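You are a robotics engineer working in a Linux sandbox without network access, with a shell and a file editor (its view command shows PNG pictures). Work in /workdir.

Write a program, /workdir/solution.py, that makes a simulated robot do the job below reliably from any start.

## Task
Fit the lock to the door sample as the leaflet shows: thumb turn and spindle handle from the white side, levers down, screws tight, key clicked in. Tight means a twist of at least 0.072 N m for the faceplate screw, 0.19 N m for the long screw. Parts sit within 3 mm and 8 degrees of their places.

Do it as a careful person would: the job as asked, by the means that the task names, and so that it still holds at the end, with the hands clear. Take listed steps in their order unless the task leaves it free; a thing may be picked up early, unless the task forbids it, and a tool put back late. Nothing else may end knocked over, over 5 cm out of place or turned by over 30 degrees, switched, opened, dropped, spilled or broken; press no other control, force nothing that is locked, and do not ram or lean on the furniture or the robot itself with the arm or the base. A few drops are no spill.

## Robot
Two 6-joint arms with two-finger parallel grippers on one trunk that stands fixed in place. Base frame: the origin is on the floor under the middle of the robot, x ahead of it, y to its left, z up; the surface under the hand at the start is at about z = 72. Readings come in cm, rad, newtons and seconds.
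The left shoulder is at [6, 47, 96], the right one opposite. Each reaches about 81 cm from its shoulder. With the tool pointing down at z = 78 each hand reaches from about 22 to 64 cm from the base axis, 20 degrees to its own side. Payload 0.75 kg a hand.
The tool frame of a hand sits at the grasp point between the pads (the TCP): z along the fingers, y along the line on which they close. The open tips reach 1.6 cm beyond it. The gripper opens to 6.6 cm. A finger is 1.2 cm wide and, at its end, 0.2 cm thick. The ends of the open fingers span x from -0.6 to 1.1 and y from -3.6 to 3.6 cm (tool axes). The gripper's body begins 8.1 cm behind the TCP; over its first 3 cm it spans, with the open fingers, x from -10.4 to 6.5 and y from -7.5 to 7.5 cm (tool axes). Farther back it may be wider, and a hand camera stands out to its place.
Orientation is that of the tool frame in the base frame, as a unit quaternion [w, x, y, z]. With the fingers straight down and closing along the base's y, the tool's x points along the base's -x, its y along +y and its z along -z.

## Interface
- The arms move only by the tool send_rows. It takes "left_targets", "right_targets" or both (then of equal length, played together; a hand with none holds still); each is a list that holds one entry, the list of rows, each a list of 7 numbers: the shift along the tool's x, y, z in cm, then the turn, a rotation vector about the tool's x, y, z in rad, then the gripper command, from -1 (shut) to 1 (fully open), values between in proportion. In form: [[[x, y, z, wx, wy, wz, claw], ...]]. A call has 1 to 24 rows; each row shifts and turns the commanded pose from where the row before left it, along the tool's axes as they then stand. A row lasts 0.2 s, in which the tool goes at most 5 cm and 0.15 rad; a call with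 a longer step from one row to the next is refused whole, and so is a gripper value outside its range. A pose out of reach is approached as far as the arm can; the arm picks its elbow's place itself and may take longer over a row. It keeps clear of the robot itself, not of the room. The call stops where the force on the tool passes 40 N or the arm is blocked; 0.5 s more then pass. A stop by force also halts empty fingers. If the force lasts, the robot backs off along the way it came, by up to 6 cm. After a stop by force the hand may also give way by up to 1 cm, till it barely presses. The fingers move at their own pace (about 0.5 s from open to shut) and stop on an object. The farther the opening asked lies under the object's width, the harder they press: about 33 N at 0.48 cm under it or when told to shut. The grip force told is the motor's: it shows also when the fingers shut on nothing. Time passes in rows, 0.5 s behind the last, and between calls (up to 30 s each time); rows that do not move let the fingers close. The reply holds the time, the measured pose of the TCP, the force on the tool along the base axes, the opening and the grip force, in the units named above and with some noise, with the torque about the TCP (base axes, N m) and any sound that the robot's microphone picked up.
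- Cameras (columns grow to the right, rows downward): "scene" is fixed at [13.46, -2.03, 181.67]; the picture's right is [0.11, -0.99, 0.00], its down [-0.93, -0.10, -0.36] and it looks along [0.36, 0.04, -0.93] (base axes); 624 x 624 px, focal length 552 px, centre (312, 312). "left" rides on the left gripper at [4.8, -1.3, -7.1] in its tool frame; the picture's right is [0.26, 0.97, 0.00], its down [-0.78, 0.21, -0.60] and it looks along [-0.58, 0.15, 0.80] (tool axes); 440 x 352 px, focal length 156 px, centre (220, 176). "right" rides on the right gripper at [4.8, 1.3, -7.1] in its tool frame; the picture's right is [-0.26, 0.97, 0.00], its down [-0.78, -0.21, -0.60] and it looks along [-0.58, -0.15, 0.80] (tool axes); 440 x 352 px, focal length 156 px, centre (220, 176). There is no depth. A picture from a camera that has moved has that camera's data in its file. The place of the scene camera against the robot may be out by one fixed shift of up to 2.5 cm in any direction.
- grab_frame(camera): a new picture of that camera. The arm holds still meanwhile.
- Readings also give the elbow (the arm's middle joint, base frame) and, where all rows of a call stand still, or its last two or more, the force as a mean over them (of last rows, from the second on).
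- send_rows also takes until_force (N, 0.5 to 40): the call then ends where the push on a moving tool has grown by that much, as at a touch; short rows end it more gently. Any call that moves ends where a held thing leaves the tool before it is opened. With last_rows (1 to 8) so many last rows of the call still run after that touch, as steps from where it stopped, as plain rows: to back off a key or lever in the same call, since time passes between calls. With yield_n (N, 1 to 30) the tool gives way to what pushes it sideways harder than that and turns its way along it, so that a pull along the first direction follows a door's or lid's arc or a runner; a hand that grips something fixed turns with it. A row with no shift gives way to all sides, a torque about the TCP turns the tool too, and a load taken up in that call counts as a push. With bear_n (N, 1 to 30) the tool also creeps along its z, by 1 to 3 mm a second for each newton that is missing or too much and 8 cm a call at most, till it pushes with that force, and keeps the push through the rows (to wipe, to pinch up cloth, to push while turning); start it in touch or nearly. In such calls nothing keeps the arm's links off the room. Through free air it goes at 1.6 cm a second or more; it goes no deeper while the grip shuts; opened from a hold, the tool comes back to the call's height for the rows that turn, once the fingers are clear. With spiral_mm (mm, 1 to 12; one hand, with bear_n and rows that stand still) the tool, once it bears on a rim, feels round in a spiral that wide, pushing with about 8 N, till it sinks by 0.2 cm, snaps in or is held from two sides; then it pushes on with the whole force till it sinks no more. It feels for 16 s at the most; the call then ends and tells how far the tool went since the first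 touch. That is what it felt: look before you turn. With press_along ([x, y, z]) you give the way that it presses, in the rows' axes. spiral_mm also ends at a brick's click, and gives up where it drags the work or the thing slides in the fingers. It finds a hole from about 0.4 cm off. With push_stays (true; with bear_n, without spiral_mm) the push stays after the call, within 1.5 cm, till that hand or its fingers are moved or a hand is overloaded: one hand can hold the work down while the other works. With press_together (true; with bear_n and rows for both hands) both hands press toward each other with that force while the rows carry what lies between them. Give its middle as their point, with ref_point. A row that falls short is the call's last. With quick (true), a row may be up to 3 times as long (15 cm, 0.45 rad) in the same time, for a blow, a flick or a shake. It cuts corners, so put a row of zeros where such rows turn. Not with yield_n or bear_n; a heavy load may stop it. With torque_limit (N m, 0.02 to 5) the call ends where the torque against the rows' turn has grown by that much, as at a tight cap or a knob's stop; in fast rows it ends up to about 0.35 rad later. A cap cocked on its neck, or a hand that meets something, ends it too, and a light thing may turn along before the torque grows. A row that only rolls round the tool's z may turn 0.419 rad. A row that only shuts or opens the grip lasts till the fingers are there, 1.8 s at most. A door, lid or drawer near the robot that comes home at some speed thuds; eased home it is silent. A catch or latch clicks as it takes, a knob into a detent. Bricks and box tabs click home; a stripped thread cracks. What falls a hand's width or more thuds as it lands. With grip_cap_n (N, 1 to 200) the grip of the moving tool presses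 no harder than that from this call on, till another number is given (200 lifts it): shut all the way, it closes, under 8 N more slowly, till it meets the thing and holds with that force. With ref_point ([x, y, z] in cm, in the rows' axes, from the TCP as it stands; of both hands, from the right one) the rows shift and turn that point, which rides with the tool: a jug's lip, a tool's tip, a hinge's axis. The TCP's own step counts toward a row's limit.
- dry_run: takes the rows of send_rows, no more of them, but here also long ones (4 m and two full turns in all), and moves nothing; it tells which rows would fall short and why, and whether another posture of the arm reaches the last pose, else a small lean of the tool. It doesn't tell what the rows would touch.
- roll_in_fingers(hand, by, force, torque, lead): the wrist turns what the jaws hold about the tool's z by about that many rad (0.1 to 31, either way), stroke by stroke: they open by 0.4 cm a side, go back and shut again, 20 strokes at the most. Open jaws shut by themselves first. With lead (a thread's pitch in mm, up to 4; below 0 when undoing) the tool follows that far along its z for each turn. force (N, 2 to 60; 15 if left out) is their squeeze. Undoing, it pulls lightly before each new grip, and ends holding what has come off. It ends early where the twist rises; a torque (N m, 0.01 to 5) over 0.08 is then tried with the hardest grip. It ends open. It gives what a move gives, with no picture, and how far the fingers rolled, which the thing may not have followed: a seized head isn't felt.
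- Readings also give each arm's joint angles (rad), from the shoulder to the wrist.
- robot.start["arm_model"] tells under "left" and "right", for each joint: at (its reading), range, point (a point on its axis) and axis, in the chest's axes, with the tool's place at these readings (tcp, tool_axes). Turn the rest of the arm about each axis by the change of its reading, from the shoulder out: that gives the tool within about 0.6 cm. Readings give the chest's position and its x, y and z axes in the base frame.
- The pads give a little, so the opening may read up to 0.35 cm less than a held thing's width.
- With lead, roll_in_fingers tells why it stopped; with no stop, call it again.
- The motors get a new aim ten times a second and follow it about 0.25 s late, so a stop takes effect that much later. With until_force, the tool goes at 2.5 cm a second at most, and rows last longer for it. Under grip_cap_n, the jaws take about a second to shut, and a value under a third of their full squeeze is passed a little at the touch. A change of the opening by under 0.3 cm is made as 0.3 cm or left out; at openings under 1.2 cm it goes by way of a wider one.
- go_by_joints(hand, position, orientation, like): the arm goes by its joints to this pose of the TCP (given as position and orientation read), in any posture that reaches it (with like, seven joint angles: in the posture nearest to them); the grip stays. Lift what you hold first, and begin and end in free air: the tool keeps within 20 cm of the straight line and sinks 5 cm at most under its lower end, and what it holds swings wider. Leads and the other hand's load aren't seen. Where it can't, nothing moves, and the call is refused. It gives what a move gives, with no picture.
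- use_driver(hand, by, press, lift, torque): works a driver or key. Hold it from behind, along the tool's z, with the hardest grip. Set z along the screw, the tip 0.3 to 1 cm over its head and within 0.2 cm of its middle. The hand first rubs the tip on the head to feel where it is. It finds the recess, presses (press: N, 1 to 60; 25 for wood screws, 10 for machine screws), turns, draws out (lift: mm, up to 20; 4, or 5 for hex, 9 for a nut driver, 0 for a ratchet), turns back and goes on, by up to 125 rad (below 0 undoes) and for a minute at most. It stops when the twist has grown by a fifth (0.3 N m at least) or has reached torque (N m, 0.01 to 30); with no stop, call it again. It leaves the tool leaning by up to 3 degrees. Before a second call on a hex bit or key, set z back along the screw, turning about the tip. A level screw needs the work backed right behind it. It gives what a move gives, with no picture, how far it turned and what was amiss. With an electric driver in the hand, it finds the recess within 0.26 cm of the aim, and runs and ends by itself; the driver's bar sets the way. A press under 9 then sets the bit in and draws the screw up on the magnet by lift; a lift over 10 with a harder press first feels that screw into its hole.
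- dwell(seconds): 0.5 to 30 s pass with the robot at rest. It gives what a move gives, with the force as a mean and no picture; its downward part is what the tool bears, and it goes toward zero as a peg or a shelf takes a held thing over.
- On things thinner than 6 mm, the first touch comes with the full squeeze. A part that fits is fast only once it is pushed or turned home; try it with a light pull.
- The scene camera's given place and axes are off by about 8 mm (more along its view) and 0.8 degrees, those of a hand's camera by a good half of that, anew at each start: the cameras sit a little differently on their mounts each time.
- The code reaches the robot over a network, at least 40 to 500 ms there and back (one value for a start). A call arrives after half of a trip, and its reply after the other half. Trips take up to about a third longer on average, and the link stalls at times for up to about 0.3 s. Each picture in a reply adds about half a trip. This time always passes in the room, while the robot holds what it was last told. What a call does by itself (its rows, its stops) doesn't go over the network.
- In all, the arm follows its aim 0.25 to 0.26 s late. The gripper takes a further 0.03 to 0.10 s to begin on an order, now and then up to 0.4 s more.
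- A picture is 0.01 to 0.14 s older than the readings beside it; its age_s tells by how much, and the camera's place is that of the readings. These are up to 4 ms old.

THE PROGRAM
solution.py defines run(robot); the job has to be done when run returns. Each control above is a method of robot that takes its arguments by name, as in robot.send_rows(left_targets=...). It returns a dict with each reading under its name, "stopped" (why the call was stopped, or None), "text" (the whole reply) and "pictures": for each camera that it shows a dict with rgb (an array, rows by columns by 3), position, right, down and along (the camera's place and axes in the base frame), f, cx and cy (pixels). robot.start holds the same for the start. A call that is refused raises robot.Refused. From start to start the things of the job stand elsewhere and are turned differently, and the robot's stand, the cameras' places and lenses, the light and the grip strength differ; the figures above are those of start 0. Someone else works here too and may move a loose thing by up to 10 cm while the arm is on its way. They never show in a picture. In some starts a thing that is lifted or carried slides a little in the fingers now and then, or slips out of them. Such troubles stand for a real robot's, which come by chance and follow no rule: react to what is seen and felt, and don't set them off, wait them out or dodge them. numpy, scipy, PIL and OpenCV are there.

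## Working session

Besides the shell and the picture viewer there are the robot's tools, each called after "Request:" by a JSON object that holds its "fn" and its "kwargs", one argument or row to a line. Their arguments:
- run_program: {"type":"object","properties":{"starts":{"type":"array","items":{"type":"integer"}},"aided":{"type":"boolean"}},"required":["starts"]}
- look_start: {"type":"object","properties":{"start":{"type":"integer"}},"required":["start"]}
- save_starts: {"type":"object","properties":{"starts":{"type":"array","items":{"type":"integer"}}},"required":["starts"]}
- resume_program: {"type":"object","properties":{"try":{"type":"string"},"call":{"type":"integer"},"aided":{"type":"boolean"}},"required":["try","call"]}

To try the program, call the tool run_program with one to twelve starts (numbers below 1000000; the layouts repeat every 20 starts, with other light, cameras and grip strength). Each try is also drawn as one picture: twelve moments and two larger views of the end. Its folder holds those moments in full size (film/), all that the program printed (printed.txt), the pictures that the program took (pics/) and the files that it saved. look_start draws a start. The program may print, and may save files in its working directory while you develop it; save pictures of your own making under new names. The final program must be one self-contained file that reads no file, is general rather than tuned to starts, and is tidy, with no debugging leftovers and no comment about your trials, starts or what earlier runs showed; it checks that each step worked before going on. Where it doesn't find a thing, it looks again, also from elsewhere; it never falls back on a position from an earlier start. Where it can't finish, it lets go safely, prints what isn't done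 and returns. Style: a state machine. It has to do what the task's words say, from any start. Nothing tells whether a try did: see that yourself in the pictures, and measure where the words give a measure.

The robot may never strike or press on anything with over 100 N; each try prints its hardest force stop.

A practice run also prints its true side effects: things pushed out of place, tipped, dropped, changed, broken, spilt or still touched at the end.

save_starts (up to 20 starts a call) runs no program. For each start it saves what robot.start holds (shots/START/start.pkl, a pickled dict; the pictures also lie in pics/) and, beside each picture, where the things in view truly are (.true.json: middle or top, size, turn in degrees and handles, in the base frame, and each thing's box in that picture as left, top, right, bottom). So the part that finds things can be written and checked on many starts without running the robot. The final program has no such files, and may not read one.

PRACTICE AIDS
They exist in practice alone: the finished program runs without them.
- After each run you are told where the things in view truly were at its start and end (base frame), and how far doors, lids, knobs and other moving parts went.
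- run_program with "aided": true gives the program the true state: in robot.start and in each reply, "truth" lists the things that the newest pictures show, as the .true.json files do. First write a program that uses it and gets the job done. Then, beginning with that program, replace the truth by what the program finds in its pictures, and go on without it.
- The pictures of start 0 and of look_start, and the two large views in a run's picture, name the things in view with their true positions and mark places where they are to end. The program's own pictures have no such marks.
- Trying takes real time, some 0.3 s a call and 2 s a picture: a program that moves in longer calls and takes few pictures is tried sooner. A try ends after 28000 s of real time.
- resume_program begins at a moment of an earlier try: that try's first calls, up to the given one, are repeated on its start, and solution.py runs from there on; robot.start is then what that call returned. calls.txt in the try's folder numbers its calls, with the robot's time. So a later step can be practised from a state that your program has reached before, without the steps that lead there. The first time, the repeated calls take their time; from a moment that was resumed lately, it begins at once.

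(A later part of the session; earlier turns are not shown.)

```bash
cd /workdir && cat src/58_arm.py src/60_grasps.py | head -c 29900
```

```text
# ----------------------------------------------------------------------------
# One arm: its calibration, its ways through free air and its closed-loop moves.
# ----------------------------------------------------------------------------

class Trouble(Exception):
    """A step did not go as planned."""


class Links(Frame):
    """The chain from shoulder to tool; its error is each joint's offset from its reading."""

    def __init__(self, scene, base, sense):
        super().__init__(scene, base, np.eye(4), np.eye(6) * (1.8 * DEG) ** 2)
        self.sense, self.readings, self.offsets = sense, np.zeros(6), np.zeros(6)

    def own_effect(self):
        return jacobian(self.sense, self.readings + self.offsets)

    def correct(self, step):
        self.offsets = self.offsets + step
        self.local = chain(self.sense, self.readings + self.offsets)[0]


class Friction:
    """Learns by how much each joint's aim must lead it: sag + way * drag."""
    SCATTER = np.array([0.9, 1.5, 2.2, 3, 2.5, 4]) * 1e-3
    SAG_DOUBT, DRAG_DOUBT = np.array([1, 7, 6, 8, 6, 5]) * 1e-3, np.array([0.6, 2.5, 1.2, 1, 1, 1]) * 1e-3

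    def __init__(self):
        self.sag = np.array([0, -13, -3, 0, 0, 0]) * 1e-3
        self.usual = np.array([2.3, 14.5, 7, 2.5, 3, 2]) * 1e-3
        self.drag, self.covariance = self.usual, np.zeros((6, 2, 2))
        self.forget(1.0)

    def forget(self, share):
        self.drag = self.drag + share * (self.usual - self.drag)
        self.covariance *= 1 - share
        self.covariance[:, 0, 0] += share * self.SAG_DOUBT ** 2
        self.covariance[:, 1, 1] += share * self.DRAG_DOUBT ** 2

    def lead(self, ways):
        return self.sag + ways * self.drag

    def learn(self, lags, moved, ways):
        """A joint that moved shows its lead; one that stuck shows only that it needs more."""
        short = np.clip(1.5e-3 - moved * ways, 0, 2.5e-3)
        pattern = np.column_stack([np.ones(6), ways]) * (ways != 0)[:, None]
        cross = np.einsum("jab,jb->ja", self.covariance, pattern)
        sigma = np.sqrt((cross * pattern).sum(1) + self.SCATTER ** 2)
        excess = np.clip((ways * (lags - self.lead(ways)) - short) / sigma, -3, 3)
        beyond = np.sqrt(2 / np.pi) / erfcx(excess / np.sqrt(2))
        surprise, told = np.where(short > 0, [beyond, beyond * (beyond - excess)], [excess, np.ones(6)])
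        gain = cross / sigma[:, None]
        self.sag = self.sag + gain[:, 0] * surprise * ways
        self.drag = np.clip(self.drag + gain[:, 1] * surprise * ways, 0.3 * self.usual, 1.6 * self.usual)
        self.covariance -= told[:, None, None] * gain[:, :, None] * gain[:, None]


class Arm:
    STIFFNESS = np.array([43, 265, 227, 30, 100, 10.0])    # N m / rad
    LEVERS = np.array([60, 55, 40, 14, 22, 10.0])          # about how far the hand goes per rad
    SLACK = doubt(0.07, 0.15, lever=(0, 0, 10))            # what the calibration cannot explain
    SUBSETS = [np.flatnonzero(mask >> np.arange(6) & 1) for mask in range(64)]
    FIXTURES = [(pose((-1, 0, 41)), np.array([18.5, 70, 41.5]), False)]

    def __init__(self, robot, scene, name):
        self.robot, self.scene, self.name = robot, scene, name
        self.sense = -1 if name == "left" else 1
        self.shoulder = pose((6, -47 * self.sense, 96))
        self.base = Frame(scene, None, self.shoulder, doubt(0.4, 0.5))
        self.links = Links(scene, self.base, self.sense)
        self.tool = Frame(scene, self.links, np.eye(4), self.SLACK)
        self.friction, self.claw, self.load, self.backing = Friction(), 1.0, None, None
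        self.read(robot.start)
        self.command, self.aim, self.target = self.measured, self.joints, self.joints
        self.ways = np.zeros(6)
        data = robot.start["pictures"][name]
        view = pose(data["position"], axes(data["along"], data["right"]))
        self.camera = Frame(scene, self.tool, inverse(self.measured) @ view, doubt(0.4, 0.4))
        self.lens = data
        scene.arms.append(self)

    @property
    def other(self):
        return next(arm for arm in self.scene.arms if arm is not self)

    @property
    def joints(self):
        return self.links.readings

    @property
    def holds(self):
        return self.opening > max(self.load.taken["width"] - 0.6, 0.08)

    # Readings

    def read(self, reply):
        w, x, y, z = reply[self.name + "_orientation"]
        self.measured = pose(reply[self.name + "_position"], Rotation.from_quat([x, y, z, w]).as_matrix())
        self.opening = reply[self.name + "_grip_width"]
        self.force = np.array(reply.get(self.name + "_mean force", reply[self.name + "_contact_force"]))
        self.torque = np.array(reply[self.name + "_ft_torque"])
        joints = np.delete(reply[self.name + "_joint angles"], 2)
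        trust = np.repeat([0.12, 0.7], 3)
        miss = trust * difference(self.measured, self.shoulder @ chain(self.sense, joints)[0])
        effect = trust[:, None] * jacobian(self.sense, joints)
        joints = joints + np.linalg.solve(effect.T @ effect + np.eye(6), effect.T @ miss)
        way = np.abs(joints - self.joints).sum()
        self.links.readings = joints
        self.links.correct(0)
        if way > 0.004:
            self.fade(np.exp(-way / 0.8))
            self.friction.forget(min(0.3 * way + way ** 2, 1.0))

    def fade(self, kept):
        """What was learnt of the slack holds only near the posture where it was seen."""
        slot, covariance = self.tool.slot, self.scene.covariance
        covariance[slot] *= kept
        covariance[:, slot] *= kept
        covariance[slot, slot] += (1 - kept ** 2) * self.SLACK
        self.tool.local = between(np.eye(4), self.tool.local, kept)

    def call(self, method, **arguments):
        reply = method(**arguments)
        for arm in self.scene.arms:
            arm.read(reply)
        return self.listen(reply)

    def listen(self, reply):
        self.scene.clicks += "click" in reply["text"] or "snap" in reply["text"]
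        return reply

    def look(self):
        return self.masked(self.listen(self.robot.grab_frame(camera=self.name))["pictures"][self.name])

    def masked(self, data):
        picture = Picture(data, self.camera.pose)
        for side in (-1, 1):
            picture.cover(place(self.tool.pose, finger_hull(self.opening, side)), 2)
        return picture

    # Postures

    def solve(self, tools):
        """Both sets of joint readings at which the tool truly has these poses."""
        return postures(self.sense, inverse(self.base.pose) @ tools @ inverse(self.tool.local)) - self.links.offsets

    def nearest(self, tool, joints):
        options = self.solve(tool)
        options[:, 3::2] = (options[:, 3::2] - joints[3::2] + np.pi) % (2 * np.pi) + joints[3::2] - np.pi
        return options[np.argmin(np.nan_to_num(np.abs(options - joints).sum(1)))]

    def balls(self, joints, opening=None, laden=True):
        """Centres and radii of balls that fill out the arm and its load."""
        tool, _, pivots = chain(self.sense, joints + self.links.offsets)
        shares = np.linspace(0, 1, 6)[:, None]
        centres = [hands(tool, self.opening if opening is None else opening),
                   pivots[..., 2:3, :] * (1 - shares) + pivots[..., 3:4, :] * shares]
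        radii = [HAND_RADII, np.full(6, 4.0)]
        if laden and self.load is not None:
            balls = self.load.shape.balls(self.load.local)
            centres.append(place(tool, balls[:, :3]))
            radii.append(balls[:, 3])
        return place(self.base.pose, np.concatenate(centres, -2)), np.concatenate(radii)

    def solids(self):
        centres, radii = self.balls(self.joints, laden=False)
        return [(pose(centre, self.tool.pose[:3, :3]), np.full(3, 0.75 * radius), False)
                for centre, radius in zip(centres, radii)]

    def span(self, point):
        return np.linalg.norm(flat(point - self.shoulder[:3, 3]), axis=-1)

    def clearance(self, joints, without=(), opening=None, laden=True, alone=False, coming=()):
        """The least gap that the arm leaves in each posture to the bench, the things and the other arm,
        also in the postures that this is coming to."""
        centres, radii = self.balls(joints, opening, laden)
        gap = np.minimum(gaps(centres, radii, self.scene.solids([self.load, *without]) + self.FIXTURES),
                         (centres[..., 2] - radii).min(-1) - self.scene.floor)
        if alone:
            return gap
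        for posture in (self.other.joints, *coming):
            others, their_radii = self.other.balls(posture, laden=False)
            apart = (cdist(centres.reshape(-1, 3), others) - their_radii).min(1).reshape(centres.shape[:-1])
            gap = np.minimum(gap, (apart - radii).min(-1) - 0.5)
        return gap

    def route(self, goal, tilt=180, margin=2.5):
        """Postures that lead to a goal through free air, with the load tilted by no more than asked."""
        start = self.joints
        ends = np.array([start, goal])
        allowed = np.minimum(self.clearance(ends) - 0.3, margin)
        if leeway(goal) < -0.1 or allowed[1] < -1:
            raise Trouble(f"something is in the {self.name} arm's way")
        up = chain(self.sense, start)[0][2, :3]

        def clear(joints):
            away = np.abs((joints[:, None] - ends) * self.LEVERS).sum(2)
            upright = chain(self.sense, joints)[0][:, 2, :3] @ up >= np.cos(min(tilt, 180) * DEG) - 1e-9
            return upright & (self.clearance(joints) > np.minimum((allowed + 0.08 * away).min(1), margin))

        def free(a, b):
            return clear(np.linspace(a, b, int(np.abs((b - a) * self.LEVERS).sum() / 2.5) + 3)).all()

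        if free(start, goal):
            return [goal]
        samples = start + np.clip(RANDOM.uniform(-0.3, 1.3, (500, 1)), 0, 1) * (goal - start)
        samples += RANDOM.uniform(0, 1, (500, 1)) * (RANDOM.normal(size=(500, 6)) * [0.3, 0.3, 0.4, 0.4, 0.4, 0.4]
                                                  + [0, -0.6, 0.1, 0, 0.2, 0])
        samples = samples[leeway(samples) > 0]
        nodes = np.vstack([ends, samples[clear(samples)][:120]])
        lengths, checked = cdist(nodes * self.LEVERS, nodes * self.LEVERS) ** 1.2 + 8, set()
        for _ in range(600):
            distances, before = dijkstra(lengths, indices=0, return_predecessors=True)
            if np.isinf(distances[1]):
                break
            path = [1]
            while path[0]:
                path.insert(0, before[path[0]])
            for a, b in zip(path, path[1:]):
                if (a, b) not in checked and not free(nodes[a], nodes[b]):
                    lengths[a, b] = lengths[b, a] = 0
                    break
                checked.add((a, b))
            else:
                return list(nodes[path[1:]])
        return None

    def vantage(self, points, direction, distance, coming=()):
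        """A posture from which the camera sees the points from about that direction and distance."""
        count, middle = 3000, np.mean(points, 0)
        picture = self.masked(self.lens)
        wander = np.linspace(0, 1, count)[:, None]
        views = unit(unit(direction) + 0.45 * wander * RANDOM.normal(size=(count, 3)))
        ranges = distance * (1 + wander * RANDOM.uniform(size=(count, 1)))
        sides = unit(np.cross(views, RANDOM.normal(size=(count, 3))))
        cameras = np.tile(np.eye(4), (count, 1, 1))
        aside = spin(1, RANDOM.normal(size=count) * 0.2) @ spin(0, RANDOM.uniform(-0.65, -0.2, count))
        cameras[:, :3, :3] = np.stack([sides, np.cross(views, sides), views], 2) @ aside
        cameras[:, :3, 3] = middle - views * ranges
        local = (points - cameras[:, None, :3, 3]) @ cameras[:, :3, :3]
        pixels = picture.centre + picture.f * local[..., :2] / np.maximum(local[..., 2:], 0.1)
        shown = np.mean([picture.shows(pixels + [0, shift], 15) for shift in (0, 15)], (0, 2))
        joints = self.solve(cameras @ inverse(self.camera.local))
        cost = (8 * (1 - shown) + 3 * np.linalg.norm(views - unit(direction), axis=1) + 2 * ranges[:, 0] / distance
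                + 0.008 * np.abs((joints - self.joints) * self.LEVERS).sum(-1) + 0.15 * np.abs(joints[..., 3]))
        cost[(leeway(joints) < 0.03) | (np.abs(joints[..., 4]) < 0.2)] = np.inf
        cost, joints, free = cost.ravel(), joints.reshape(-1, 6), []
        order = np.argsort(cost)[:np.isfinite(cost).sum()]
        while len(order) and len(free) < 25:
            free += list(order[:200][self.clearance(joints[order[:200]], coming=coming) > 2.2][:25])
            order = order[200:]
        if not free:
            raise Trouble(f"the {self.name} arm finds no place to look from")
        solids = self.other.solids()
        return joints[min(free, key=lambda i: cost[i] + 8 * hidden(cameras[i % count, :3, 3], points, solids).mean())]

    # Moves

    def rows_to(self, aims, pace):
        """Rows that lead the aim through these joint angles, easing off at both ends."""
        path, marks = np.array([self.aim, *aims]), [0.0]
        for start, end in zip(path, path[1:]):
            tools = chain(self.sense, np.linspace(start, end, 5))[0]
            motion = np.array([difference(b, a) for a, b in zip(tools, tools[1:])])
            marks.append(marks[-1] + max(4 * np.linalg.norm(motion[:, :3], axis=1).max(), 1e-3,
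                                         4 * np.linalg.norm(motion[:, 3:], axis=1).max() / 0.03,
                                         np.abs(end - start).max() / 0.035))
        stops = [0.0]
        while stops[-1] < marks[-1]:
            done, left = stops[-1], marks[-1] - stops[-1]
            stops.append(min(done + min(pace, 0.5 + 0.7 * done, 0.15 + 0.55 * left), marks[-1]))
        stops = sorted({*stops[1:], *np.array(marks[1:])[np.diff(marks) > 2 * pace]})
        aims = np.column_stack([np.interp(stops, marks, angles) for angles in path.T])
        rows = []
        for tool in self.shoulder @ chain(self.sense, aims)[0]:
            change = inverse(self.command) @ tool
            shift, twist = change[:3, 3].round(2), turn_vector(change[:3, :3]).round(4)
            self.command = self.command @ pose(shift, turn(twist))
            rows.append([*shift.tolist(), *twist.tolist(), self.claw])
        self.aim = path[-1]
        return rows

    def send(self, rows):
        for first in range(0, len(rows), 24):
            reply = self.call(self.robot.send_rows, **{self.name + "_targets": [rows[first:first + 24]]})
            if reply["stopped"] or "out of reach" in reply["text"]:
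                self.rest()
                if reply["stopped"]:
                    raise Trouble(reply["stopped"])
                return

    def rest(self):
        """Sets the aim to where the arm is; so it is known again after a move that was cut short."""
        self.target, self.ways = self.joints, np.zeros(6)
        self.aim = self.joints + self.friction.sag + self.give(self.joints)
        self.command = self.shoulder @ chain(self.sense, self.aim)[0]
        x, y, z, w = Rotation.from_matrix(self.command[:3, :3]).as_quat().tolist()
        goal = dict(hand=self.name, position=self.command[:3, 3].tolist(), orientation=[w, x, y, z],
                    like=np.insert(self.aim, 2, 0).tolist())
        try:
            self.call(self.robot.go_by_joints, **goal)
        except self.robot.Refused:
            self.other.relax()
            self.call(self.robot.go_by_joints, **goal)

    def give(self, joints, force=np.zeros(3)):
        """How far the soft joints yield when the tool bears its load and pushes with a force."""
        effect = jacobian(self.sense, joints)
        torques = force @ effect[:3]
        if self.load is not None:
            lever = chain(self.sense, joints)[0][:3, :3] @ place(self.load.local, self.load.centre)
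            torques = torques + self.load.weight * (carry(lever) @ effect)[2]
        return torques / 100 / self.STIFFNESS

    def follow(self, targets, pace=4.0, force=np.zeros(3), free=True):
        """Leads the joints through these readings, the tool pushing with a force."""
        before, aims = self.joints, []
        for target in targets:
            step = target - self.target
            self.ways = np.where(np.abs(step) > 0.004 * np.abs(step).max(), np.sign(step), self.ways)
            is_long = np.abs(step * self.LEVERS).sum() > 5
            for stop in ([target - 0.98 * step, target] if is_long else [target]):
                aims.append(stop + self.friction.lead(self.ways) + self.give(stop, force))
            self.target = target
        self.send(self.rows_to(aims, pace))
        if free:
            self.friction.learn(self.aim - self.joints - self.give(self.joints), self.joints - before, self.ways)

    def travel(self, goal, pace=4.0, tilt=180):
        for _ in range(4):
            route = self.route(goal, tilt) or self.route(goal, 2 * tilt) or self.route(goal, margin=1.5)
            if route is None:
                break
            self.follow(route, pace)
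            if np.abs(self.joints - goal).max() < 0.1:
                return
            self.rest()
        raise Trouble(f"the {self.name} arm finds no free way")

    def track(self, tools):
        """The joint readings along tool poses, going on from the last target."""
        targets = [self.target]
        for tool in tools:
            targets.append(self.nearest(tool, targets[-1]))
            if leeway(targets[-1]) < -0.04:
                raise Trouble(f"the {self.name} arm cannot reach that far")
        return targets[1:]

    def line(self, goal, pace=1.5, free=True):
        """Moves the tool straight to a pose."""
        start, self.target = self.tool.pose, self.joints
        step = difference(goal, start)
        count = int(max(np.linalg.norm(step[:3]), 25 * np.linalg.norm(step[3:])) / pace) + 1
        self.follow(self.track([between(start, goal, (i + 1) / count) for i in range(count)]), free=free)

    def settle(self, goal, tolerance, tries=10, free=True):
        """Brings the tool to a pose within a covariance, each time by the joints that spoil the least."""
        weight = np.linalg.cholesky(np.linalg.inv(tolerance)).T
        for _ in range(tries):
            miss = weight @ difference(goal, self.tool.pose)
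            if np.linalg.norm(miss) < 1:
                return True
            effect = weight @ self.tool.effect()[:, self.links.slot]
            noise = ((effect * Friction.SCATTER) ** 2).sum(0)
            options = []
            for subset in self.SUBSETS[1:]:
                part, step = effect[:, subset], np.zeros(6)
                step[subset] = np.linalg.solve(part.T @ part + 200 * np.eye(len(subset)), part.T @ miss)
                options.append((((miss - effect @ step) ** 2).sum() + noise[subset].sum(), step))
            step = min(options, key=lambda option: option[0])[1]
            self.target, self.ways = self.joints, np.zeros(6)
            self.follow([self.joints + step], free=free)
        return np.linalg.norm(weight @ difference(goal, self.tool.pose)) < 1

    def lean(self, goal, way, force=np.zeros(3)):
        """Aims the tool at a pose that it nears along a way, to push with a force there."""
        self.target = self.track([shifted(goal, -0.1 * way)])[0]
        self.follow(self.track([goal]), force=force, free=False)

    def haul(self, goal, limit, stride=0.8, force=0.0):
        """Moves the tool straight to a pose against a load, by a force up to a limit; returns the way left."""
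        way = unit(goal[:3, 3] - self.tool.pose[:3, 3])
        force = force * way
        for _ in range(70):
            left = way @ difference(goal, self.tool.pose)[:3]
            if left < 0.15 or force @ way > limit:
                break
            stop = shifted(goal, -way * max(left - stride, 0))
            self.lean(stop, way, force)
            miss = difference(stop, self.tool.pose)[:3]
            force = force + 1.5 * miss + 1.5 * way * np.clip(miss @ way / min(left, stride), -1, 1)
        return left

    def back_off(self, way=3.5):
        self.line(self.tool.pose @ pose(-way * Z))

    def relax(self):
        self.target, self.ways = self.joints, np.zeros(6)
        self.follow([self.joints], pace=1.5, free=False)

    def grip(self, opening):
        self.claw = float(np.clip(opening / 3.3 - 1, -1, 1))
        self.send([[0, 0, 0, 0, 0, 0, self.claw]] * 2)
        return self.opening


# ----------------------------------------------------------------------------
# Grasps: which to take, and how to change one by way of the other hand.
# ----------------------------------------------------------------------------

STANDOFF = 3.5
GRASP = np.dtype([("pose", float, (4, 4)), ("width", float), ("opening", float), ("cost", float), ("final", bool)])


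def pinches(point, normal, width, costs, depth=1.0, is_round=False, step=10, final=False):
    """Grasps all round a point, which lies so deep between the fingers. They close along the normal, or
    across it if it is a round bar's axis; `costs` tells for each angle by which they may come askew.
    A final grasp is one with which the part can be put in."""
    skews, angles, sides = (v.ravel() for v in np.meshgrid(list(costs), np.arange(0, 360, step), (1, -1)))
    frame = axes(normal, X if abs(normal[0]) < 0.9 else Y)
    z = (frame @ spin(2, angles * DEG) @ spin(1, -skews * DEG))[..., 0]
    y = sides[:, None] * unit(np.cross(normal, z) if is_round else normal - z * (z @ normal)[:, None])
    grasps = np.zeros(len(z), GRASP)
    grasps["pose"] = np.eye(4)
    grasps["pose"][:, :3, :3] = np.stack([np.cross(y, z), y, z], 2)
    grasps["pose"][:, :3, 3] = point - grasps["pose"][:, :3, :3] @ [FINGERTIP[0], 0, depth]
    grasps["width"], grasps["opening"], grasps["final"] = width, min(1.1 * width + 1.1, 6.6), final
    grasps["cost"] = [costs[skew] for skew in skews]
    return grasps


def askew(most, step, price, base=0.0):
    return {angle: base + price * abs(angle) for angle in range(-most, most + 1, step)}


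def leading(point, way, width, depth=1.0):
    """Final grasps that lead a part along a level way: square to it, from above and behind, the camera on top."""
    grasps = pinches(point, X, width, askew(8, 4, 0.15), depth, step=5, final=True)
    up, along = grasps["pose"][:, 2, 0], grasps["pose"][:, :3, 2]
    pitch = np.arctan2(-along[:, 2], along @ way) / DEG
    grasps["cost"] += 0.05 * np.abs(pitch - 35)
    return grasps[(up > 0) & (pitch > 18) & (pitch < 62)]


class Part(Thing):
    """A thing that the hands can take with these grasps. It is so heavy about its centre, and may lie
    on the bench in these stances."""

    def __init__(self, scene, name, shape, grasps, stances, weight=0.0, centre=(0, 0, 0)):
        super().__init__(scene, name, shape)
        self.stances, self.weight, self.centre, self.taken = stances, weight, centre, None
        grasps = np.concatenate(grasps)
        path = np.stack([grasps["pose"] @ pose(-back * Z) for back in (0, 1, 2, STANDOFF)])
        room = gaps(hands(path, grasps["opening"]), HAND_RADII, shape.solids).min(0)
        grasps["cost"] += 2 * np.maximum(0.5 - room, 0)
        self.grasps = grasps[room > 0.1]

    @property
    def bearer(self):
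        return next((arm for arm in self.scene.arms if arm.load is self), None)

    @property
    def held(self):
        """The grasp as it is now, in an array of one."""
        grasps = np.array([self.taken])
        grasps["pose"] = inverse(self.local)
        grasps["final"] = self.grasps["final"][self.like(grasps[0], 22)].any()
        return grasps

    def like(self, grasp, angle):
        """Which of the part's grasps lie near to this one."""
        change = inverse(grasp["pose"]) @ self.grasps["pose"]
        return ((np.linalg.norm(change[:, :3, 3], axis=1) < 1.2)
                & (np.trace(change, axis1=1, axis2=2) > 2 + 2 * np.cos(angle * DEG)))


def rate(arm, part, grasps, places, least=0.0):
    """For each grasp: how well the arm can follow the part through these places and draw back from
    the last, and the postures for that."""
    poses = grasps["pose"]
    joints = arm.solve(np.stack([*(where @ poses for where in places), places[-1] @ poses @ pose(-STANDOFF * Z)], 1))
    valid = (leeway(joints).min(-1) > 0.02) & (np.nan_to_num(np.abs(np.diff(joints, axis=-2))).max((-1, -2)) < 1.2)
    gap = np.full(valid.shape, -1.0)
    if valid.any():
        openings = grasps["opening"][np.nonzero(valid)[1], None]
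        gap[valid] = arm.clearance(joints[valid], [part], openings, laden=False, alone=True).min(-1)
    merit = np.where(gap > least, ease(joints).min(-1) + 2 * np.minimum(gap, 0.5) + 0.5 * np.minimum(gap, 2), -np.inf)
    return merit.max(0) - grasps["cost"], joints[merit.argmax(0), np.arange(len(grasps))]


def best_of(merits, count):
    order = np.argsort(-merits)[:count]
    return order[np.isfinite(merits[order])]


def concord(these, those):
    """For each pair of grasps, how well two hands can hold a part by them at once."""
    angle = np.arccos(np.clip(these["pose"][:, :3, 2] @ those["pose"][:, :3, 2].T, -1, 1)) / DEG
    room, others = np.zeros(angle.shape), hands(those["pose"], those["opening"])
    for row, hand, apart in zip(room, hands(these["pose"], these["opening"]), angle > 85):
        distances = (cdist(others[apart].reshape(-1, 3), hand) - HAND_RADII).min(1)
        row[apart] = (distances.reshape(-1, len(HAND_RADII)) - HAND_RADII).min(1)
    return np.where(room > 0.7, np.minimum(room, 2.5) - 0.02 * np.abs(angle - 120), -np.inf)


def meeting(part, giver, held, grasp):
    """Postures in which one hand shows the part and the other stands before it, if it can be with
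    both cameras looking down and a heavy part upright; and their merit."""
    count, taker = 5000, giver.other
    places = np.tile(np.eye(4), (count, 1, 1))
    places[:, :3, :3] = Rotation.from_quat(RANDOM.normal(size=(count, 4))).as_matrix()
    middles = RANDOM.uniform((37, -12, 94), (48, 12, 110), (count, 3))
    places[:, :3, 3] = middles - places[:, :3, :3] @ (held["pose"][:3, 3] + grasp["pose"][:3, 3]) / 2
    merit, choices = -0.04 * (middles[:, 2] - 94) + 8 * (part.weight > 2) * (places[:, 2, 2] - 1), []
    for arm, tools in ((giver, places[:, None] @ held["pose"]),
                       (taker, places[:, None] @ grasp["pose"] @ [np.eye(4), pose(-STANDOFF * Z)])):
        joints = arm.solve(tools)
        merits = np.where(leeway(joints).min(-1) > 0.08, ease(joints).min(-1), -np.inf)
        choices.append(joints[merits.argmax(0), np.arange(count)])
        merit += merits.max(0) + 3 * np.minimum(-(tools[:, 0] @ arm.camera.local)[:, 2, 2], 0.75)
    for i in best_of(merit, 40):
        showing, taking = choices[0][i, 0], choices[1][i]
        (first, radii), (second, _) = (giver.balls(showing, held["opening"], False),
                                       taker.balls(taking[0], grasp["opening"], False))
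        balls = part.shape.balls(places[i])
        if min(giver.clearance(showing, [part], laden=False, alone=True),
               taker.clearance(taking, [part], laden=False, alone=True).min(),
               gaps(balls[:, :3], balls[:, 3], part.scene.solids([part]))) > 2.5 \
                and (cdist(first, second) - radii - radii[:, None]).min() > 0.6:
            return merit[i], showing, taking[1]
    return -np.inf, None, None


def relay(part, bearer, starts, start_merits, arm, end_merits):
    """The best row of grasps, hand after hand, from one of the starts to a good one of the arm."""
    first, last = best_of(start_merits, 80), best_of(end_merits, 20)
    if not len(first) or not len(last):
        return None
    starts, ends = starts[first], part.grasps[last]
    if bearer is not arm:
        merit = start_merits[first, None] + concord(starts, ends) + end_merits[last]
        rows = [(merit.flat[k], [starts[k // len(ends)], ends[k % len(ends)]]) for k in best_of(merit.ravel(), 10)]
    else:
        before = start_merits[first, None] + concord(starts, part.grasps)
        after = end_merits[last, None] + concord(ends, part.grasps)
        merit = before.max(0) + after.max(0) - part.grasps["cost"]
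        rows = [(merit[k], [starts[before[:, k].argmax()], part.grasps[k], ends[after[:, k].argmax()]])
                for k in best_of(merit, 40)[::2]]
    arms = [bearer, bearer.other]
    merits = np.array([merit + sum(meeting(part, *step)[0] for step in zip(arms, row, row[1:])) for merit, row in rows])
    return next((rows[k][1] for k in best_of(merits, 1)), None)


class Course:
    """The straight way by which a part goes home. Seats and way are in the frame of the parent;
    the part's tip comes to the hole when it is `entry` short of its seat."""

    def __init__(self, part, parent, seats, way, tip, entry, hover=2.5):
        self.part, self.parent, self.seats, self.seat = part, parent, seats, seats[0]
        self.along, self.tip, self.entry, self.hover = way, np.array(tip, float), entry, entry + hover
        self.trim = np.zeros(6)

    @property
    def way(self):
        return self.parent.pose[:3, :3] @ self.along

    @property
    def frame(self):
        return axes(self.way, X)

    def place(self, short, seat=None):
        return self.parent.pose @ pose(-short * self.along) @ (self.seat if seat is None else seat)

    def tool(self, short, aside=(0, 0)):
        return shifted(self.place(short) @ inverse(self.part.local), self.frame[:, :2] @ aside)

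    def miss(self):
        """Where the tip is against its seat: across the way in two directions, and along it."""
        return (place(self.part.pose, self.tip) - place(self.place(0), self.tip)) @ self.frame

    @property
    def short(self):
        return -self.miss()[2]

    @property
    def engaged(self):
        """Whether the tip is in the hole."""
        return self.part.known and np.linalg.n
```

```bash
cd /workdir && cat src/58_arm.py src/60_grasps.py | tail -c +29901; cat src/70_bench.py src/75_hands.py
```

```text
orm(self.miss()[:2]) < 0.7 and -1.5 < self.short < self.entry - 0.3

    def rate(self, arm, grasps, least=0.0):
        """For each grasp the merit of the best seat, that seat's number, and the posture before it."""
        final = grasps["final"]
        merits, joints = np.full((len(self.seats), len(grasps)), -np.inf), np.zeros((len(self.seats), len(grasps), 5, 6))
        for i, seat in enumerate(self.seats):
            places = [self.place(short, seat) for short in (self.hover, self.entry, self.entry / 2, 0)]
            merits[i, final], joints[i, final] = rate(arm, self.part, grasps[final], places, least)
        best = merits.argmax(0)
        return merits.max(0), best, joints[best, np.arange(len(grasps)), 0]


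# ----------------------------------------------------------------------------
# The things on the bench, and how they are found.
# ----------------------------------------------------------------------------

HAND_DOWN = np.array([0.3, 0.3, 1.3, 0, 1.5, 0.3])
LOOKOUTS = np.array([(33, 20, 0.05, 0.4), (36, 39, 0.05, 0.1), (54, 36, 0.2, 0.1),      # x, y, lean, turn inward
                     (52, 21, 0.22, 0.1), (43, 27, 0.15, 0.1)])


def lying(where, shift, angle):
    """Doubt about a thing that stands on the bench, in its own axes."""
    return doubt([shift, shift, 0.03], [0.1, 0.1, angle], where[:3, :3].T)


def spun(where, count=18):
    return [where @ pose(rotation=turn(Z * 2 * np.pi * i / count)) for i in range(count)]


def tipped(height, axis, *angles):
    return [pose(height * Z, turn(axis * angle * DEG)) for angle in angles]


def upright(where):
    """The pose on the bench under a pose, with its heading."""
    return pose(flat(where[:3, 3]) + BENCH * Z, turn(Z * heading(where)))


class Bench:
    def __init__(self, robot):
        self.robot, self.scene, self.pictures = robot, Scene(), []
        scene = self.scene
        self.left, self.right = Arm(robot, scene, "left"), Arm(robot, scene, "right")

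        grasps = [pinches((x, 0, DOOR_TOP - 1.6), Y, 3.94, {0: 0}) for x in (-10, -6, -3, 0, 3)]
        self.door = Part(scene, "door sample", door_shape(), grasps, [])

        grasps = [pinches((-0.385, 0, 1.15), X, 3.53, askew(16, 8, 0.2), 0.9, step=5, final=True)]
        self.lock = Part(scene, "lock", lock_shape(), grasps, tipped(1.1, X, -86.4, 86.4), 4.0, (0, 0, -3))

        grasps = [leading((0, 4.8, 0), -Y, 3.1), pinches((0, 4.8, 0), X, 3.1, askew(36, 12, 0.15, 1)),
                  *(pinches((-0.84, y, 0), X, 3.2, askew(42, 14, 0.1, 0.5), 0.8, step=15) for y in (-1.9, 1.7))]
        self.cylinder = Part(scene, "cylinder", cylinder_shape(), grasps, tipped(1.0, Y, -14, 194), 1.0)

        grasps = [leading((0, -1.8, 0), Y, 2.55), pinches((0, -1.8, 0), X, 2.55, askew(24, 12, 0.15, 0.5)),
                  pinches((0, -1.8, 0), X, 2.55, askew(24, 24, 0.15, 3), 1.35),
                  pinches((0, -0.15, 0), Y, 5.4, askew(20, 10, 0.15, 2), 0.9),
                  *(pinches((0, y, 0), Z, 0.22, {0: 0.5}, 1.1, step=15) for y in (0.9, 1.6))]
        self.key = Part(scene, "key", key_shape(), grasps, tipped(0.38, Y, 0))

        tilts = {0: 0.5, -10: 0, -16: 0.5, -22: 1}
        grasps = np.concatenate([pinches((0, 0, z), Z, 4.3, tilts, 0.9, True, 9) for z in (13.8, 15.5, 17.5)])
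        poses = grasps["pose"]
        grasps["cost"] += 0.2 * poses[:, 2, 3] + 5 * np.abs(poses[:, :2, 1]).min(1)
        grasps["final"] = poses[:, 2, 0] > 0
        self.driver = Part(scene, "driver", driver_shape(), [grasps], spun(*tipped(2.1, Y, 90), 4), 3.0, (0, 0, 15))

        tilts = {0: 2, -15: 1, -30: 0, -38: 0.4, -46: 0.8}
        grasps = pinches((0, 0, -0.1), Z, 0.8, tilts, 1.25, True, 15, final=True)
        grasps["cost"] += 1.5 * (grasps["pose"][:, 2, 0] > 0)
        self.screws = [Part(scene, name, screw_shape(length), [grasps], tipped(0.41, Y, 87)) for name, length, _ in SCREWS]

        grasps = [leading((0, NECK - BEND, -BEND), -Y, 1.65, 1.6),
                  *(pinches((0, NECK, z), Z, 1.7, askew(30, 15, 0.04, cost + depth), depth, True, 15)
                    for z, cost in ((-2.6, 0), (-5.5, 0.3), (-8.5, 1)) for depth in (0.4, 0.95))]
        stances = tipped(TUBE, Y, -90, 90)
        self.spindle = Part(scene, "spindle handle", handle_shape(True), grasps, stances, 1.5, (0, 2.8, -3.5))
        self.socket = Part(scene, "socket handle", handle_shape(False), grasps, stances, 1.3, (0, 4, -4))

        self.stand = Thing(scene, "screw stand", stand_shape())
        for screw, (_, _, position) in zip(self.screws, SCREWS):
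            screw.reset(self.stand, pose(position), doubt(0.02, [0.5, 0.5, 0]))
        self.leaflet = Thing(scene, "leaflet", leaflet_shape())
        self.block = Thing(scene, "tool block", tool_block_shape())
        self.rests = {
            self.lock: (Thing(scene, "holder", block_shape((-5, -3, 0), (5, 3, 4))), 8.3),
            self.cylinder: (Thing(scene, "rest", rest_shape([(-3.5, -3.7), (2.5, 4.3)], [(-2.5, -2.2), (-0.8, 2.2)])), 2.5),
            self.key: (Thing(scene, "rest", rest_shape([(-2, -2.7), (2, 2.3)], [(-0.8, -2.6), (0.8, -0.5)])), 2.4),
            self.driver: (self.block, 0.6)}
        self.fingers = Thing(scene, "fingers", Shape())
        for arm in scene.arms:
            self.check_camera(arm, robot.start["pictures"][arm.name])

    @property
    def free_arms(self):
        return [arm for arm in self.scene.arms if arm.load is None]

    def check_camera(self, arm, data):
        """The fingers show how the camera sits on the hand."""
        self.fingers.shape = finger_shape(arm.opening)
        self.fingers.reset(arm.tool, np.eye(4), doubt(0.005, 0.02))
        self.scene.sight({arm: Picture(data, arm.camera.pose)}, self.fingers)

    def see(self, arms, *things):
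        """Takes a picture with each of the arms; returns those of the things that they show."""
        views = {arm: arm.look() for arm in arms}
        return [thing for thing in things if self.scene.sight(views, thing)]

    @staticmethod
    def watch(arm, points, direction, distance, coming=()):
        arm.travel(arm.vantage(np.asarray(points), direction, distance, coming))

    @staticmethod
    def park(arm):
        arm.travel(arm.nearest(pose((34, -40 * arm.sense, 108), axes(-Z, -X)), HAND_DOWN))

    def survey(self):
        """The free arms take pictures of the whole bench, each time from slightly other places."""
        self.pictures = []
        for arm in self.free_arms:
            arm.grip(6.6)
            for x, y, lean, inward in LOOKOUTS + RANDOM.uniform(-1, 1, LOOKOUTS.shape) * (2, 2, 0.02, 0.1):
                rotation = turn(Z * inward * arm.sense) @ axes((lean, 0, -1), -X)
                with suppress(Trouble):
                    arm.travel(arm.nearest(pose((x, -y * arm.sense, 103), rotation), HAND_DOWN))
                    picture = arm.look()
                    if self.door.known and self.scene.sight({arm: picture}, self.door):
                        picture.camera = arm.camera.pose
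                    self.pictures.append(picture)
            self.park(arm)

    def note(self, thing, where, shift, angle):
        """Takes a thing to stand at a pose, as measured against the door; and with it what it rests on or bears."""
        anchor = None if thing is self.door else self.door
        thing.reset(anchor, where if anchor is None else inverse(anchor.pose) @ where, lying(where, shift, angle))
        thing.hand_to(None)
        thing.known, thing.play = True, lying(where, 0.4, 1.5) if anchor is None else lying(where, 1, 5)
        if thing in self.rests and where[2, 2] > 0.99 and abs(where[2, 3] - BENCH - self.rests[thing][1]) < 0.2:
            rest, height = self.rests[thing]
            rest.reset(thing, pose(-height * Z), lying(np.eye(4), 0.1, 1))
            rest.known = True
        elif thing in (self.lock, self.cylinder, *self.screws):
            thing.loosen(doubt(0.1, 4))
        if thing is self.driver:
            thing.loosen(doubt(0, [0.8, 0.8, 0], lever=-4 * Z))
        for screw in self.screws:
            screw.known |= screw.parent is thing

    def guises(self, thing):
        """The ways in which a thing may be met with: shape, stances, and by how many degrees it may be turned."""
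        level, swing = pose(rotation=turn(Z * heading(thing.pose))), 30 if thing.known else 60
        if thing is self.stand:
            return [(stand_shape([screw for screw in self.screws if screw.parent is thing]), [shifted(level, 4.5 * Z)], swing)]
        if thing in (self.door, self.leaflet):
            return [(thing.shape, [level], 30)]
        guises = [(thing.shape, thing.stances, 180)]
        if thing in self.rests:
            rest, height = self.rests[thing]
            shape = thing.shape.joined(rest.shape, pose(-height * Z)) if thing is self.driver else thing.shape
            guises.append((shape, [pose(height * Z)], 180))
        return guises

    def locate(self, thing, anew=True):
        """Finds a thing anywhere on the bench, in new pictures or first, as it stands at the outset, in the last ones."""
        guises, thing.known = self.guises(thing), False
        borne = [frame for frame in self.scene.frames if frame.parent is thing]
        apart = doubt(1.5, 3) if self.scene.floor > BENCH and thing is self.door else doubt(0.25, 0.7)
        for again in (anew, True):
            if again:
                self.survey()
            where = Search(self.pictures, self.scene.solids(borne)).find(guises if again else guises[-1:], apart)
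            if where is not None:
                return self.note(thing, where, 1.5 if thing is self.door else 0.5, 3)
        raise Trouble(f"the {thing.name} is nowhere to be seen")

    def inspect(self, thing, arms):
        """The nearer of the arms has a close look at a thing; tells whether it is there."""
        things = [thing.parent, thing] if thing.parent in (self.stand, self.door) else [thing]
        points = (self.stand if thing.parent is self.stand else thing).outline()
        arm = min(arms, key=lambda arm: arm.span(points.mean(0)))
        toward = unit(flat(points.mean(0) - arm.shoulder[:3, 3]))
        self.watch(arm, points, toward - (0.5 if points[:, 2].max() > BENCH + 12 else 1.3) * Z,
                   7 + 0.5 * np.ptp(points, axis=0).max())
        return thing in self.see([arm], *things)

    def examine(self, thing, arms):
        """Makes sure where a thing is."""
        if not (thing.known and any(self.inspect(thing, arms) for _ in range(2))):
            if thing.parent is not self.door:
                self.locate(self.stand if thing.parent is self.stand else thing)
            if not self.inspect(thing, arms):
                thing.hand_to(None)
                raise Trouble(f"the {thing.name} is not where it was")

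    def gauge_door(self, low=False):
        """The free arms look at the door from their side, which also shows them their own errors."""
        for arm in self.free_arms:
            points = place(self.door.pose, [(x, y, z) for x in (-12, 0, 12) for y in (-2, 2) for z in (12, DOOR_TOP)])
            self.watch(arm, points, (0.1, 0.9 * arm.sense, -0.3) if low else (0.3, 0.6 * arm.sense, -0.7), 20 if low else 24)
            seen = self.see([arm], self.door)
            self.park(arm)
            if not seen:
                return False
        return True

    def find_door(self):
        if not (self.door.known and self.gauge_door()):
            self.locate(self.door)
            if not self.gauge_door():
                raise Trouble("the door sample is not where it seemed")

    def find_things(self):
        """Tall things come first, as they hide others."""
        self.survey()
        for thing in (self.leaflet, self.driver, self.lock, self.cylinder, self.key, self.spindle, self.socket, self.stand):
            if not thing.known:
                self.locate(thing, anew=False)
        self.scene.floor = BENCH
        self.gauge_door(low=True)


# ----------------------------------------------------------------------------
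# Taking, handing over and letting go.
# ----------------------------------------------------------------------------

class Handling(Bench):
    course = None       # that of the part that was fetched last

    def clasp(self, arm, part, grasp, standoff):
        """Goes to the standoff, looks, closes in and shuts the fingers on a part. A grasp that fails
        stays dearer, so that the next attempt differs."""
        giver, alike, seated = part.bearer, part.like(grasp, 15), part.parent is self.door
        part.grasps["cost"][alike] += 1
        arm.grip(grasp["opening"])
        arm.travel(standoff)
        for back in (1.8, 0.0):
            if not self.see([arm] if giver is None else [arm, giver], *[self.door] * seated, part):
                raise Trouble(f"the {part.name} is not where it was")
            if np.linalg.norm(difference(part.pose @ grasp["pose"] @ pose((-back - 1.8) * Z), arm.tool.pose)[:3]) > 2:
                raise Trouble(f"the {part.name} has moved")
            arm.line(part.pose @ grasp["pose"] @ pose(-back * Z))
        arm.settle(part.pose @ grasp["pose"], doubt(0.12, 1.5), tries=4)
        if not -min(0.5, 0.6 * grasp["width"]) < arm.grip(0) - grasp["width"] < 0.6:
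            raise Trouble(f"the fingers missed the {part.name}")
        part.grasps["cost"][alike] -= 1

    def brace(self, arm, part, point):
        """Grips a part where it stands, in line with a point, to hold it against the other hand."""
        merits, joints = rate(arm, part, part.grasps, [part.pose])
        merits -= 0.4 * np.linalg.norm(np.cross(place(part.pose, part.grasps["pose"][:, :3, 3]) - point, Y), axis=1)
        for choice in best_of(merits, 60):
            grasp = part.grasps[choice]
            if arm.clearance(joints[choice], [part], grasp["opening"]).min() > 0.5:
                self.clasp(arm, part, grasp, joints[choice, -1])
                arm.backing = arm.tool.pose
                return
        raise Trouble(f"the {arm.name} hand finds no hold on the {part.name}")

    @staticmethod
    def withdraw(arm):
        """Takes a hand that bears nothing away from what it touches."""
        arm.backing = None
        arm.relax()
        if arm.claw == -1:
            arm.grip(arm.opening + 1.5)
        arm.back_off()

    def take(self, arm, part, grasp, standoff):
        """Takes a part from where it is, be it in the other hand."""
        giver = part.bearer
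        self.clasp(arm, part, grasp, standoff)
        if part in self.rests and self.rests[part][0].parent is part:
            self.rests[part][0].hand_to(None)
        part.hand_to(arm.tool)
        arm.load, hand = part, inverse(part.local)
        lever = -place(hand, FINGERTIP)
        part.loosen(doubt([0.06, 0.12, 0.06], 3, hand[:3, :3], lever))
        part.play = doubt([0.3, 0.05, 0.3], [6, 8, 6], hand[:3, :3], lever)
        given, part.taken = part.taken, grasp.copy()
        if giver is not None:
            giver.load = None
            giver.grip(given["opening"])
            giver.back_off()

    def check_hold(self, arm, eyes=(), marks=()):
        """Sees where the marks are, and how the load lies in the hand now."""
        part = arm.load
        seen = self.see([arm, *eyes], *marks, part) if arm.holds else []
        if part not in seen:
            raise Trouble(f"the {part.name} has slipped")
        if marks and marks[0] not in seen:
            raise Trouble(f"the {marks[0].name} is not where it was")

    def regain(self, arm):
        """Looks for the load in the fingers, however it has swung there; tells whether it is found."""
        part, eye, options = arm.load, arm.other, []
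        with suppress(Trouble):
            self.watch(eye, part.outline(), unit(part.pose[:3, 3] - eye.shoulder[:3, 3]) - 0.4 * Z, 18)
        views, local = {arm: arm.look(), eye: eye.look()}, part.local
        for angle in range(-90, 91, 15):
            part.reset(arm.tool, pose(FINGERTIP, turn(Y * angle * DEG)) @ pose(-FINGERTIP) @ local, 3 * part.play)
            fit = self.scene.fit(views, part)[0]
            options.append((fit.support * fit.extent / (fit.extent + 5) - 0.001 * abs(angle), part.local))
        part.local = max(options, key=lambda option: option[0])[1]
        part.taken["width"] = arm.opening
        return self.scene.sight(views, part)

    @staticmethod
    def let_go(arm, parent=None):
        part = arm.load
        arm.relax()
        part.hand_to(parent)
        part.play, arm.load = None, None
        arm.grip(part.taken["opening"])
        arm.back_off()

    def lay_down(self, arm):
        """Lays the load on a free spot of the bench, as low as it can be brought."""
        part, count = arm.load, 3000
        tools, balls = np.tile(np.eye(4), (count, 1, 1)), part.shape.balls(part.local)
        tools[:, :3, :3] = Rotation.from_quat(RANDOM.normal(size=(count, 4))).as_matrix()
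        tools[:, 2, 3] = BENCH + 0.1 - (place(tools, balls[:, :3])[..., 2] - balls[:, 3]).min(1)
        tools[:, :2, 3] = RANDOM.uniform((44, 15), (62, 42), (count, 2)) * [1, -arm.sense]
        joints = arm.solve(np.stack([pose(4 * Z) @ tools, tools, tools @ pose(-STANDOFF * Z)], 1))
        merits = np.where(leeway(joints).min(-1) > 0.1, -place(tools, balls[:, :3])[..., 2].mean(1), -np.inf)
        for choice in best_of(merits.ravel(), 400):
            tool, way = tools[choice % count], joints[divmod(choice, count)]
            if gaps(place(tool, balls[:, :3]), balls[:, 3], self.scene.solids([part])) > 3 \
                    and arm.clearance(way, opening=part.taken["opening"], laden=False).min() > 0.2:
                arm.travel(way[0], pace=3)
                arm.line(tool, free=False)
                self.let_go(arm)
                part.known = False
                return
        raise Trouble(f"there is no room to lay the {part.name} down")

    @staticmethod
    def first_grasp(part, arm, end_merits, lift):
        """How to take a part up: if it can be with a grasp that suits its end, else with one that leads there."""
        places = [shifted(part.pose, lift * Z), part.pose]
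        for least in (0, -0.4):
            rated = {hand: rate(hand, part, part.grasps, places, least) for hand in (arm, arm.other)}
            for choice in best_of(rated[arm][0] + end_merits, 1):
                return arm, part, part.grasps[choice], rated[arm][1][choice, -1]
            for hand in (arm.other, arm) if lift else ():
                row = relay(part, hand, part.grasps, rated[hand][0], arm, end_merits)
                if row is not None:
                    return hand, part, row[0], rated[hand][1][part.grasps == row[0]][0, -1]
        raise Trouble(f"the hands find no way to take the {part.name}")

    def pick(self, part, arm, end_merits, lift):
        self.take(*self.first_grasp(part, arm, end_merits, lift))
        hand = part.bearer
        hand.line(shifted(hand.tool.pose, lift * Z), free=False)
        self.check_hold(hand)

    def hand_over(self, part, arm, end_merits):
        giver = part.bearer
        row = relay(part, giver, part.held, np.zeros(1), arm, end_merits)
        _, showing, standoff = meeting(part, giver, *row[:2]) if row else (0, None, None)
        self.park(giver.other)
        if showing is None:
            self.lay_down(giver)
            raise Trouble(f"the hands find no way to turn the {part.name} round")
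        giver.travel(showing, pace=3)
        self.take(giver.other, part, row[1], standoff)
        self.check_hold(giver.other, [giver])

    def fetch(self, arm, course, lift, tilt=180):
        """Gets the part into the arm's hand and, unless it is in its hole already, brings it before that."""
        part, self.course = course.part, course
        if part.bearer is None:
            self.examine(part, [arm] if course.engaged else self.free_arms)
        end_merits = course.rate(arm, part.grasps)[0]
        if part.bearer is None:
            self.pick(part, arm, end_merits, 0 if course.engaged else lift)
        for _ in range(5):
            merit, seat, posture = course.rate(arm, part.held, least=-0.2)
            course.seat = course.seats[seat[0]]
            if course.engaged:
                course.seat = min(course.seats, key=lambda seat: np.linalg.norm(difference(course.place(0, seat), part.pose)))
                return
            if part.bearer is arm and np.isfinite(merit[0]):
                self.park(arm.other)
                arm.travel(posture[0], pace=3, tilt=tilt)
                return
            self.hand_over(part, arm, end_merits)
        raise Trouble(f"the {part.name} does not come to lie right in the hand")
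```

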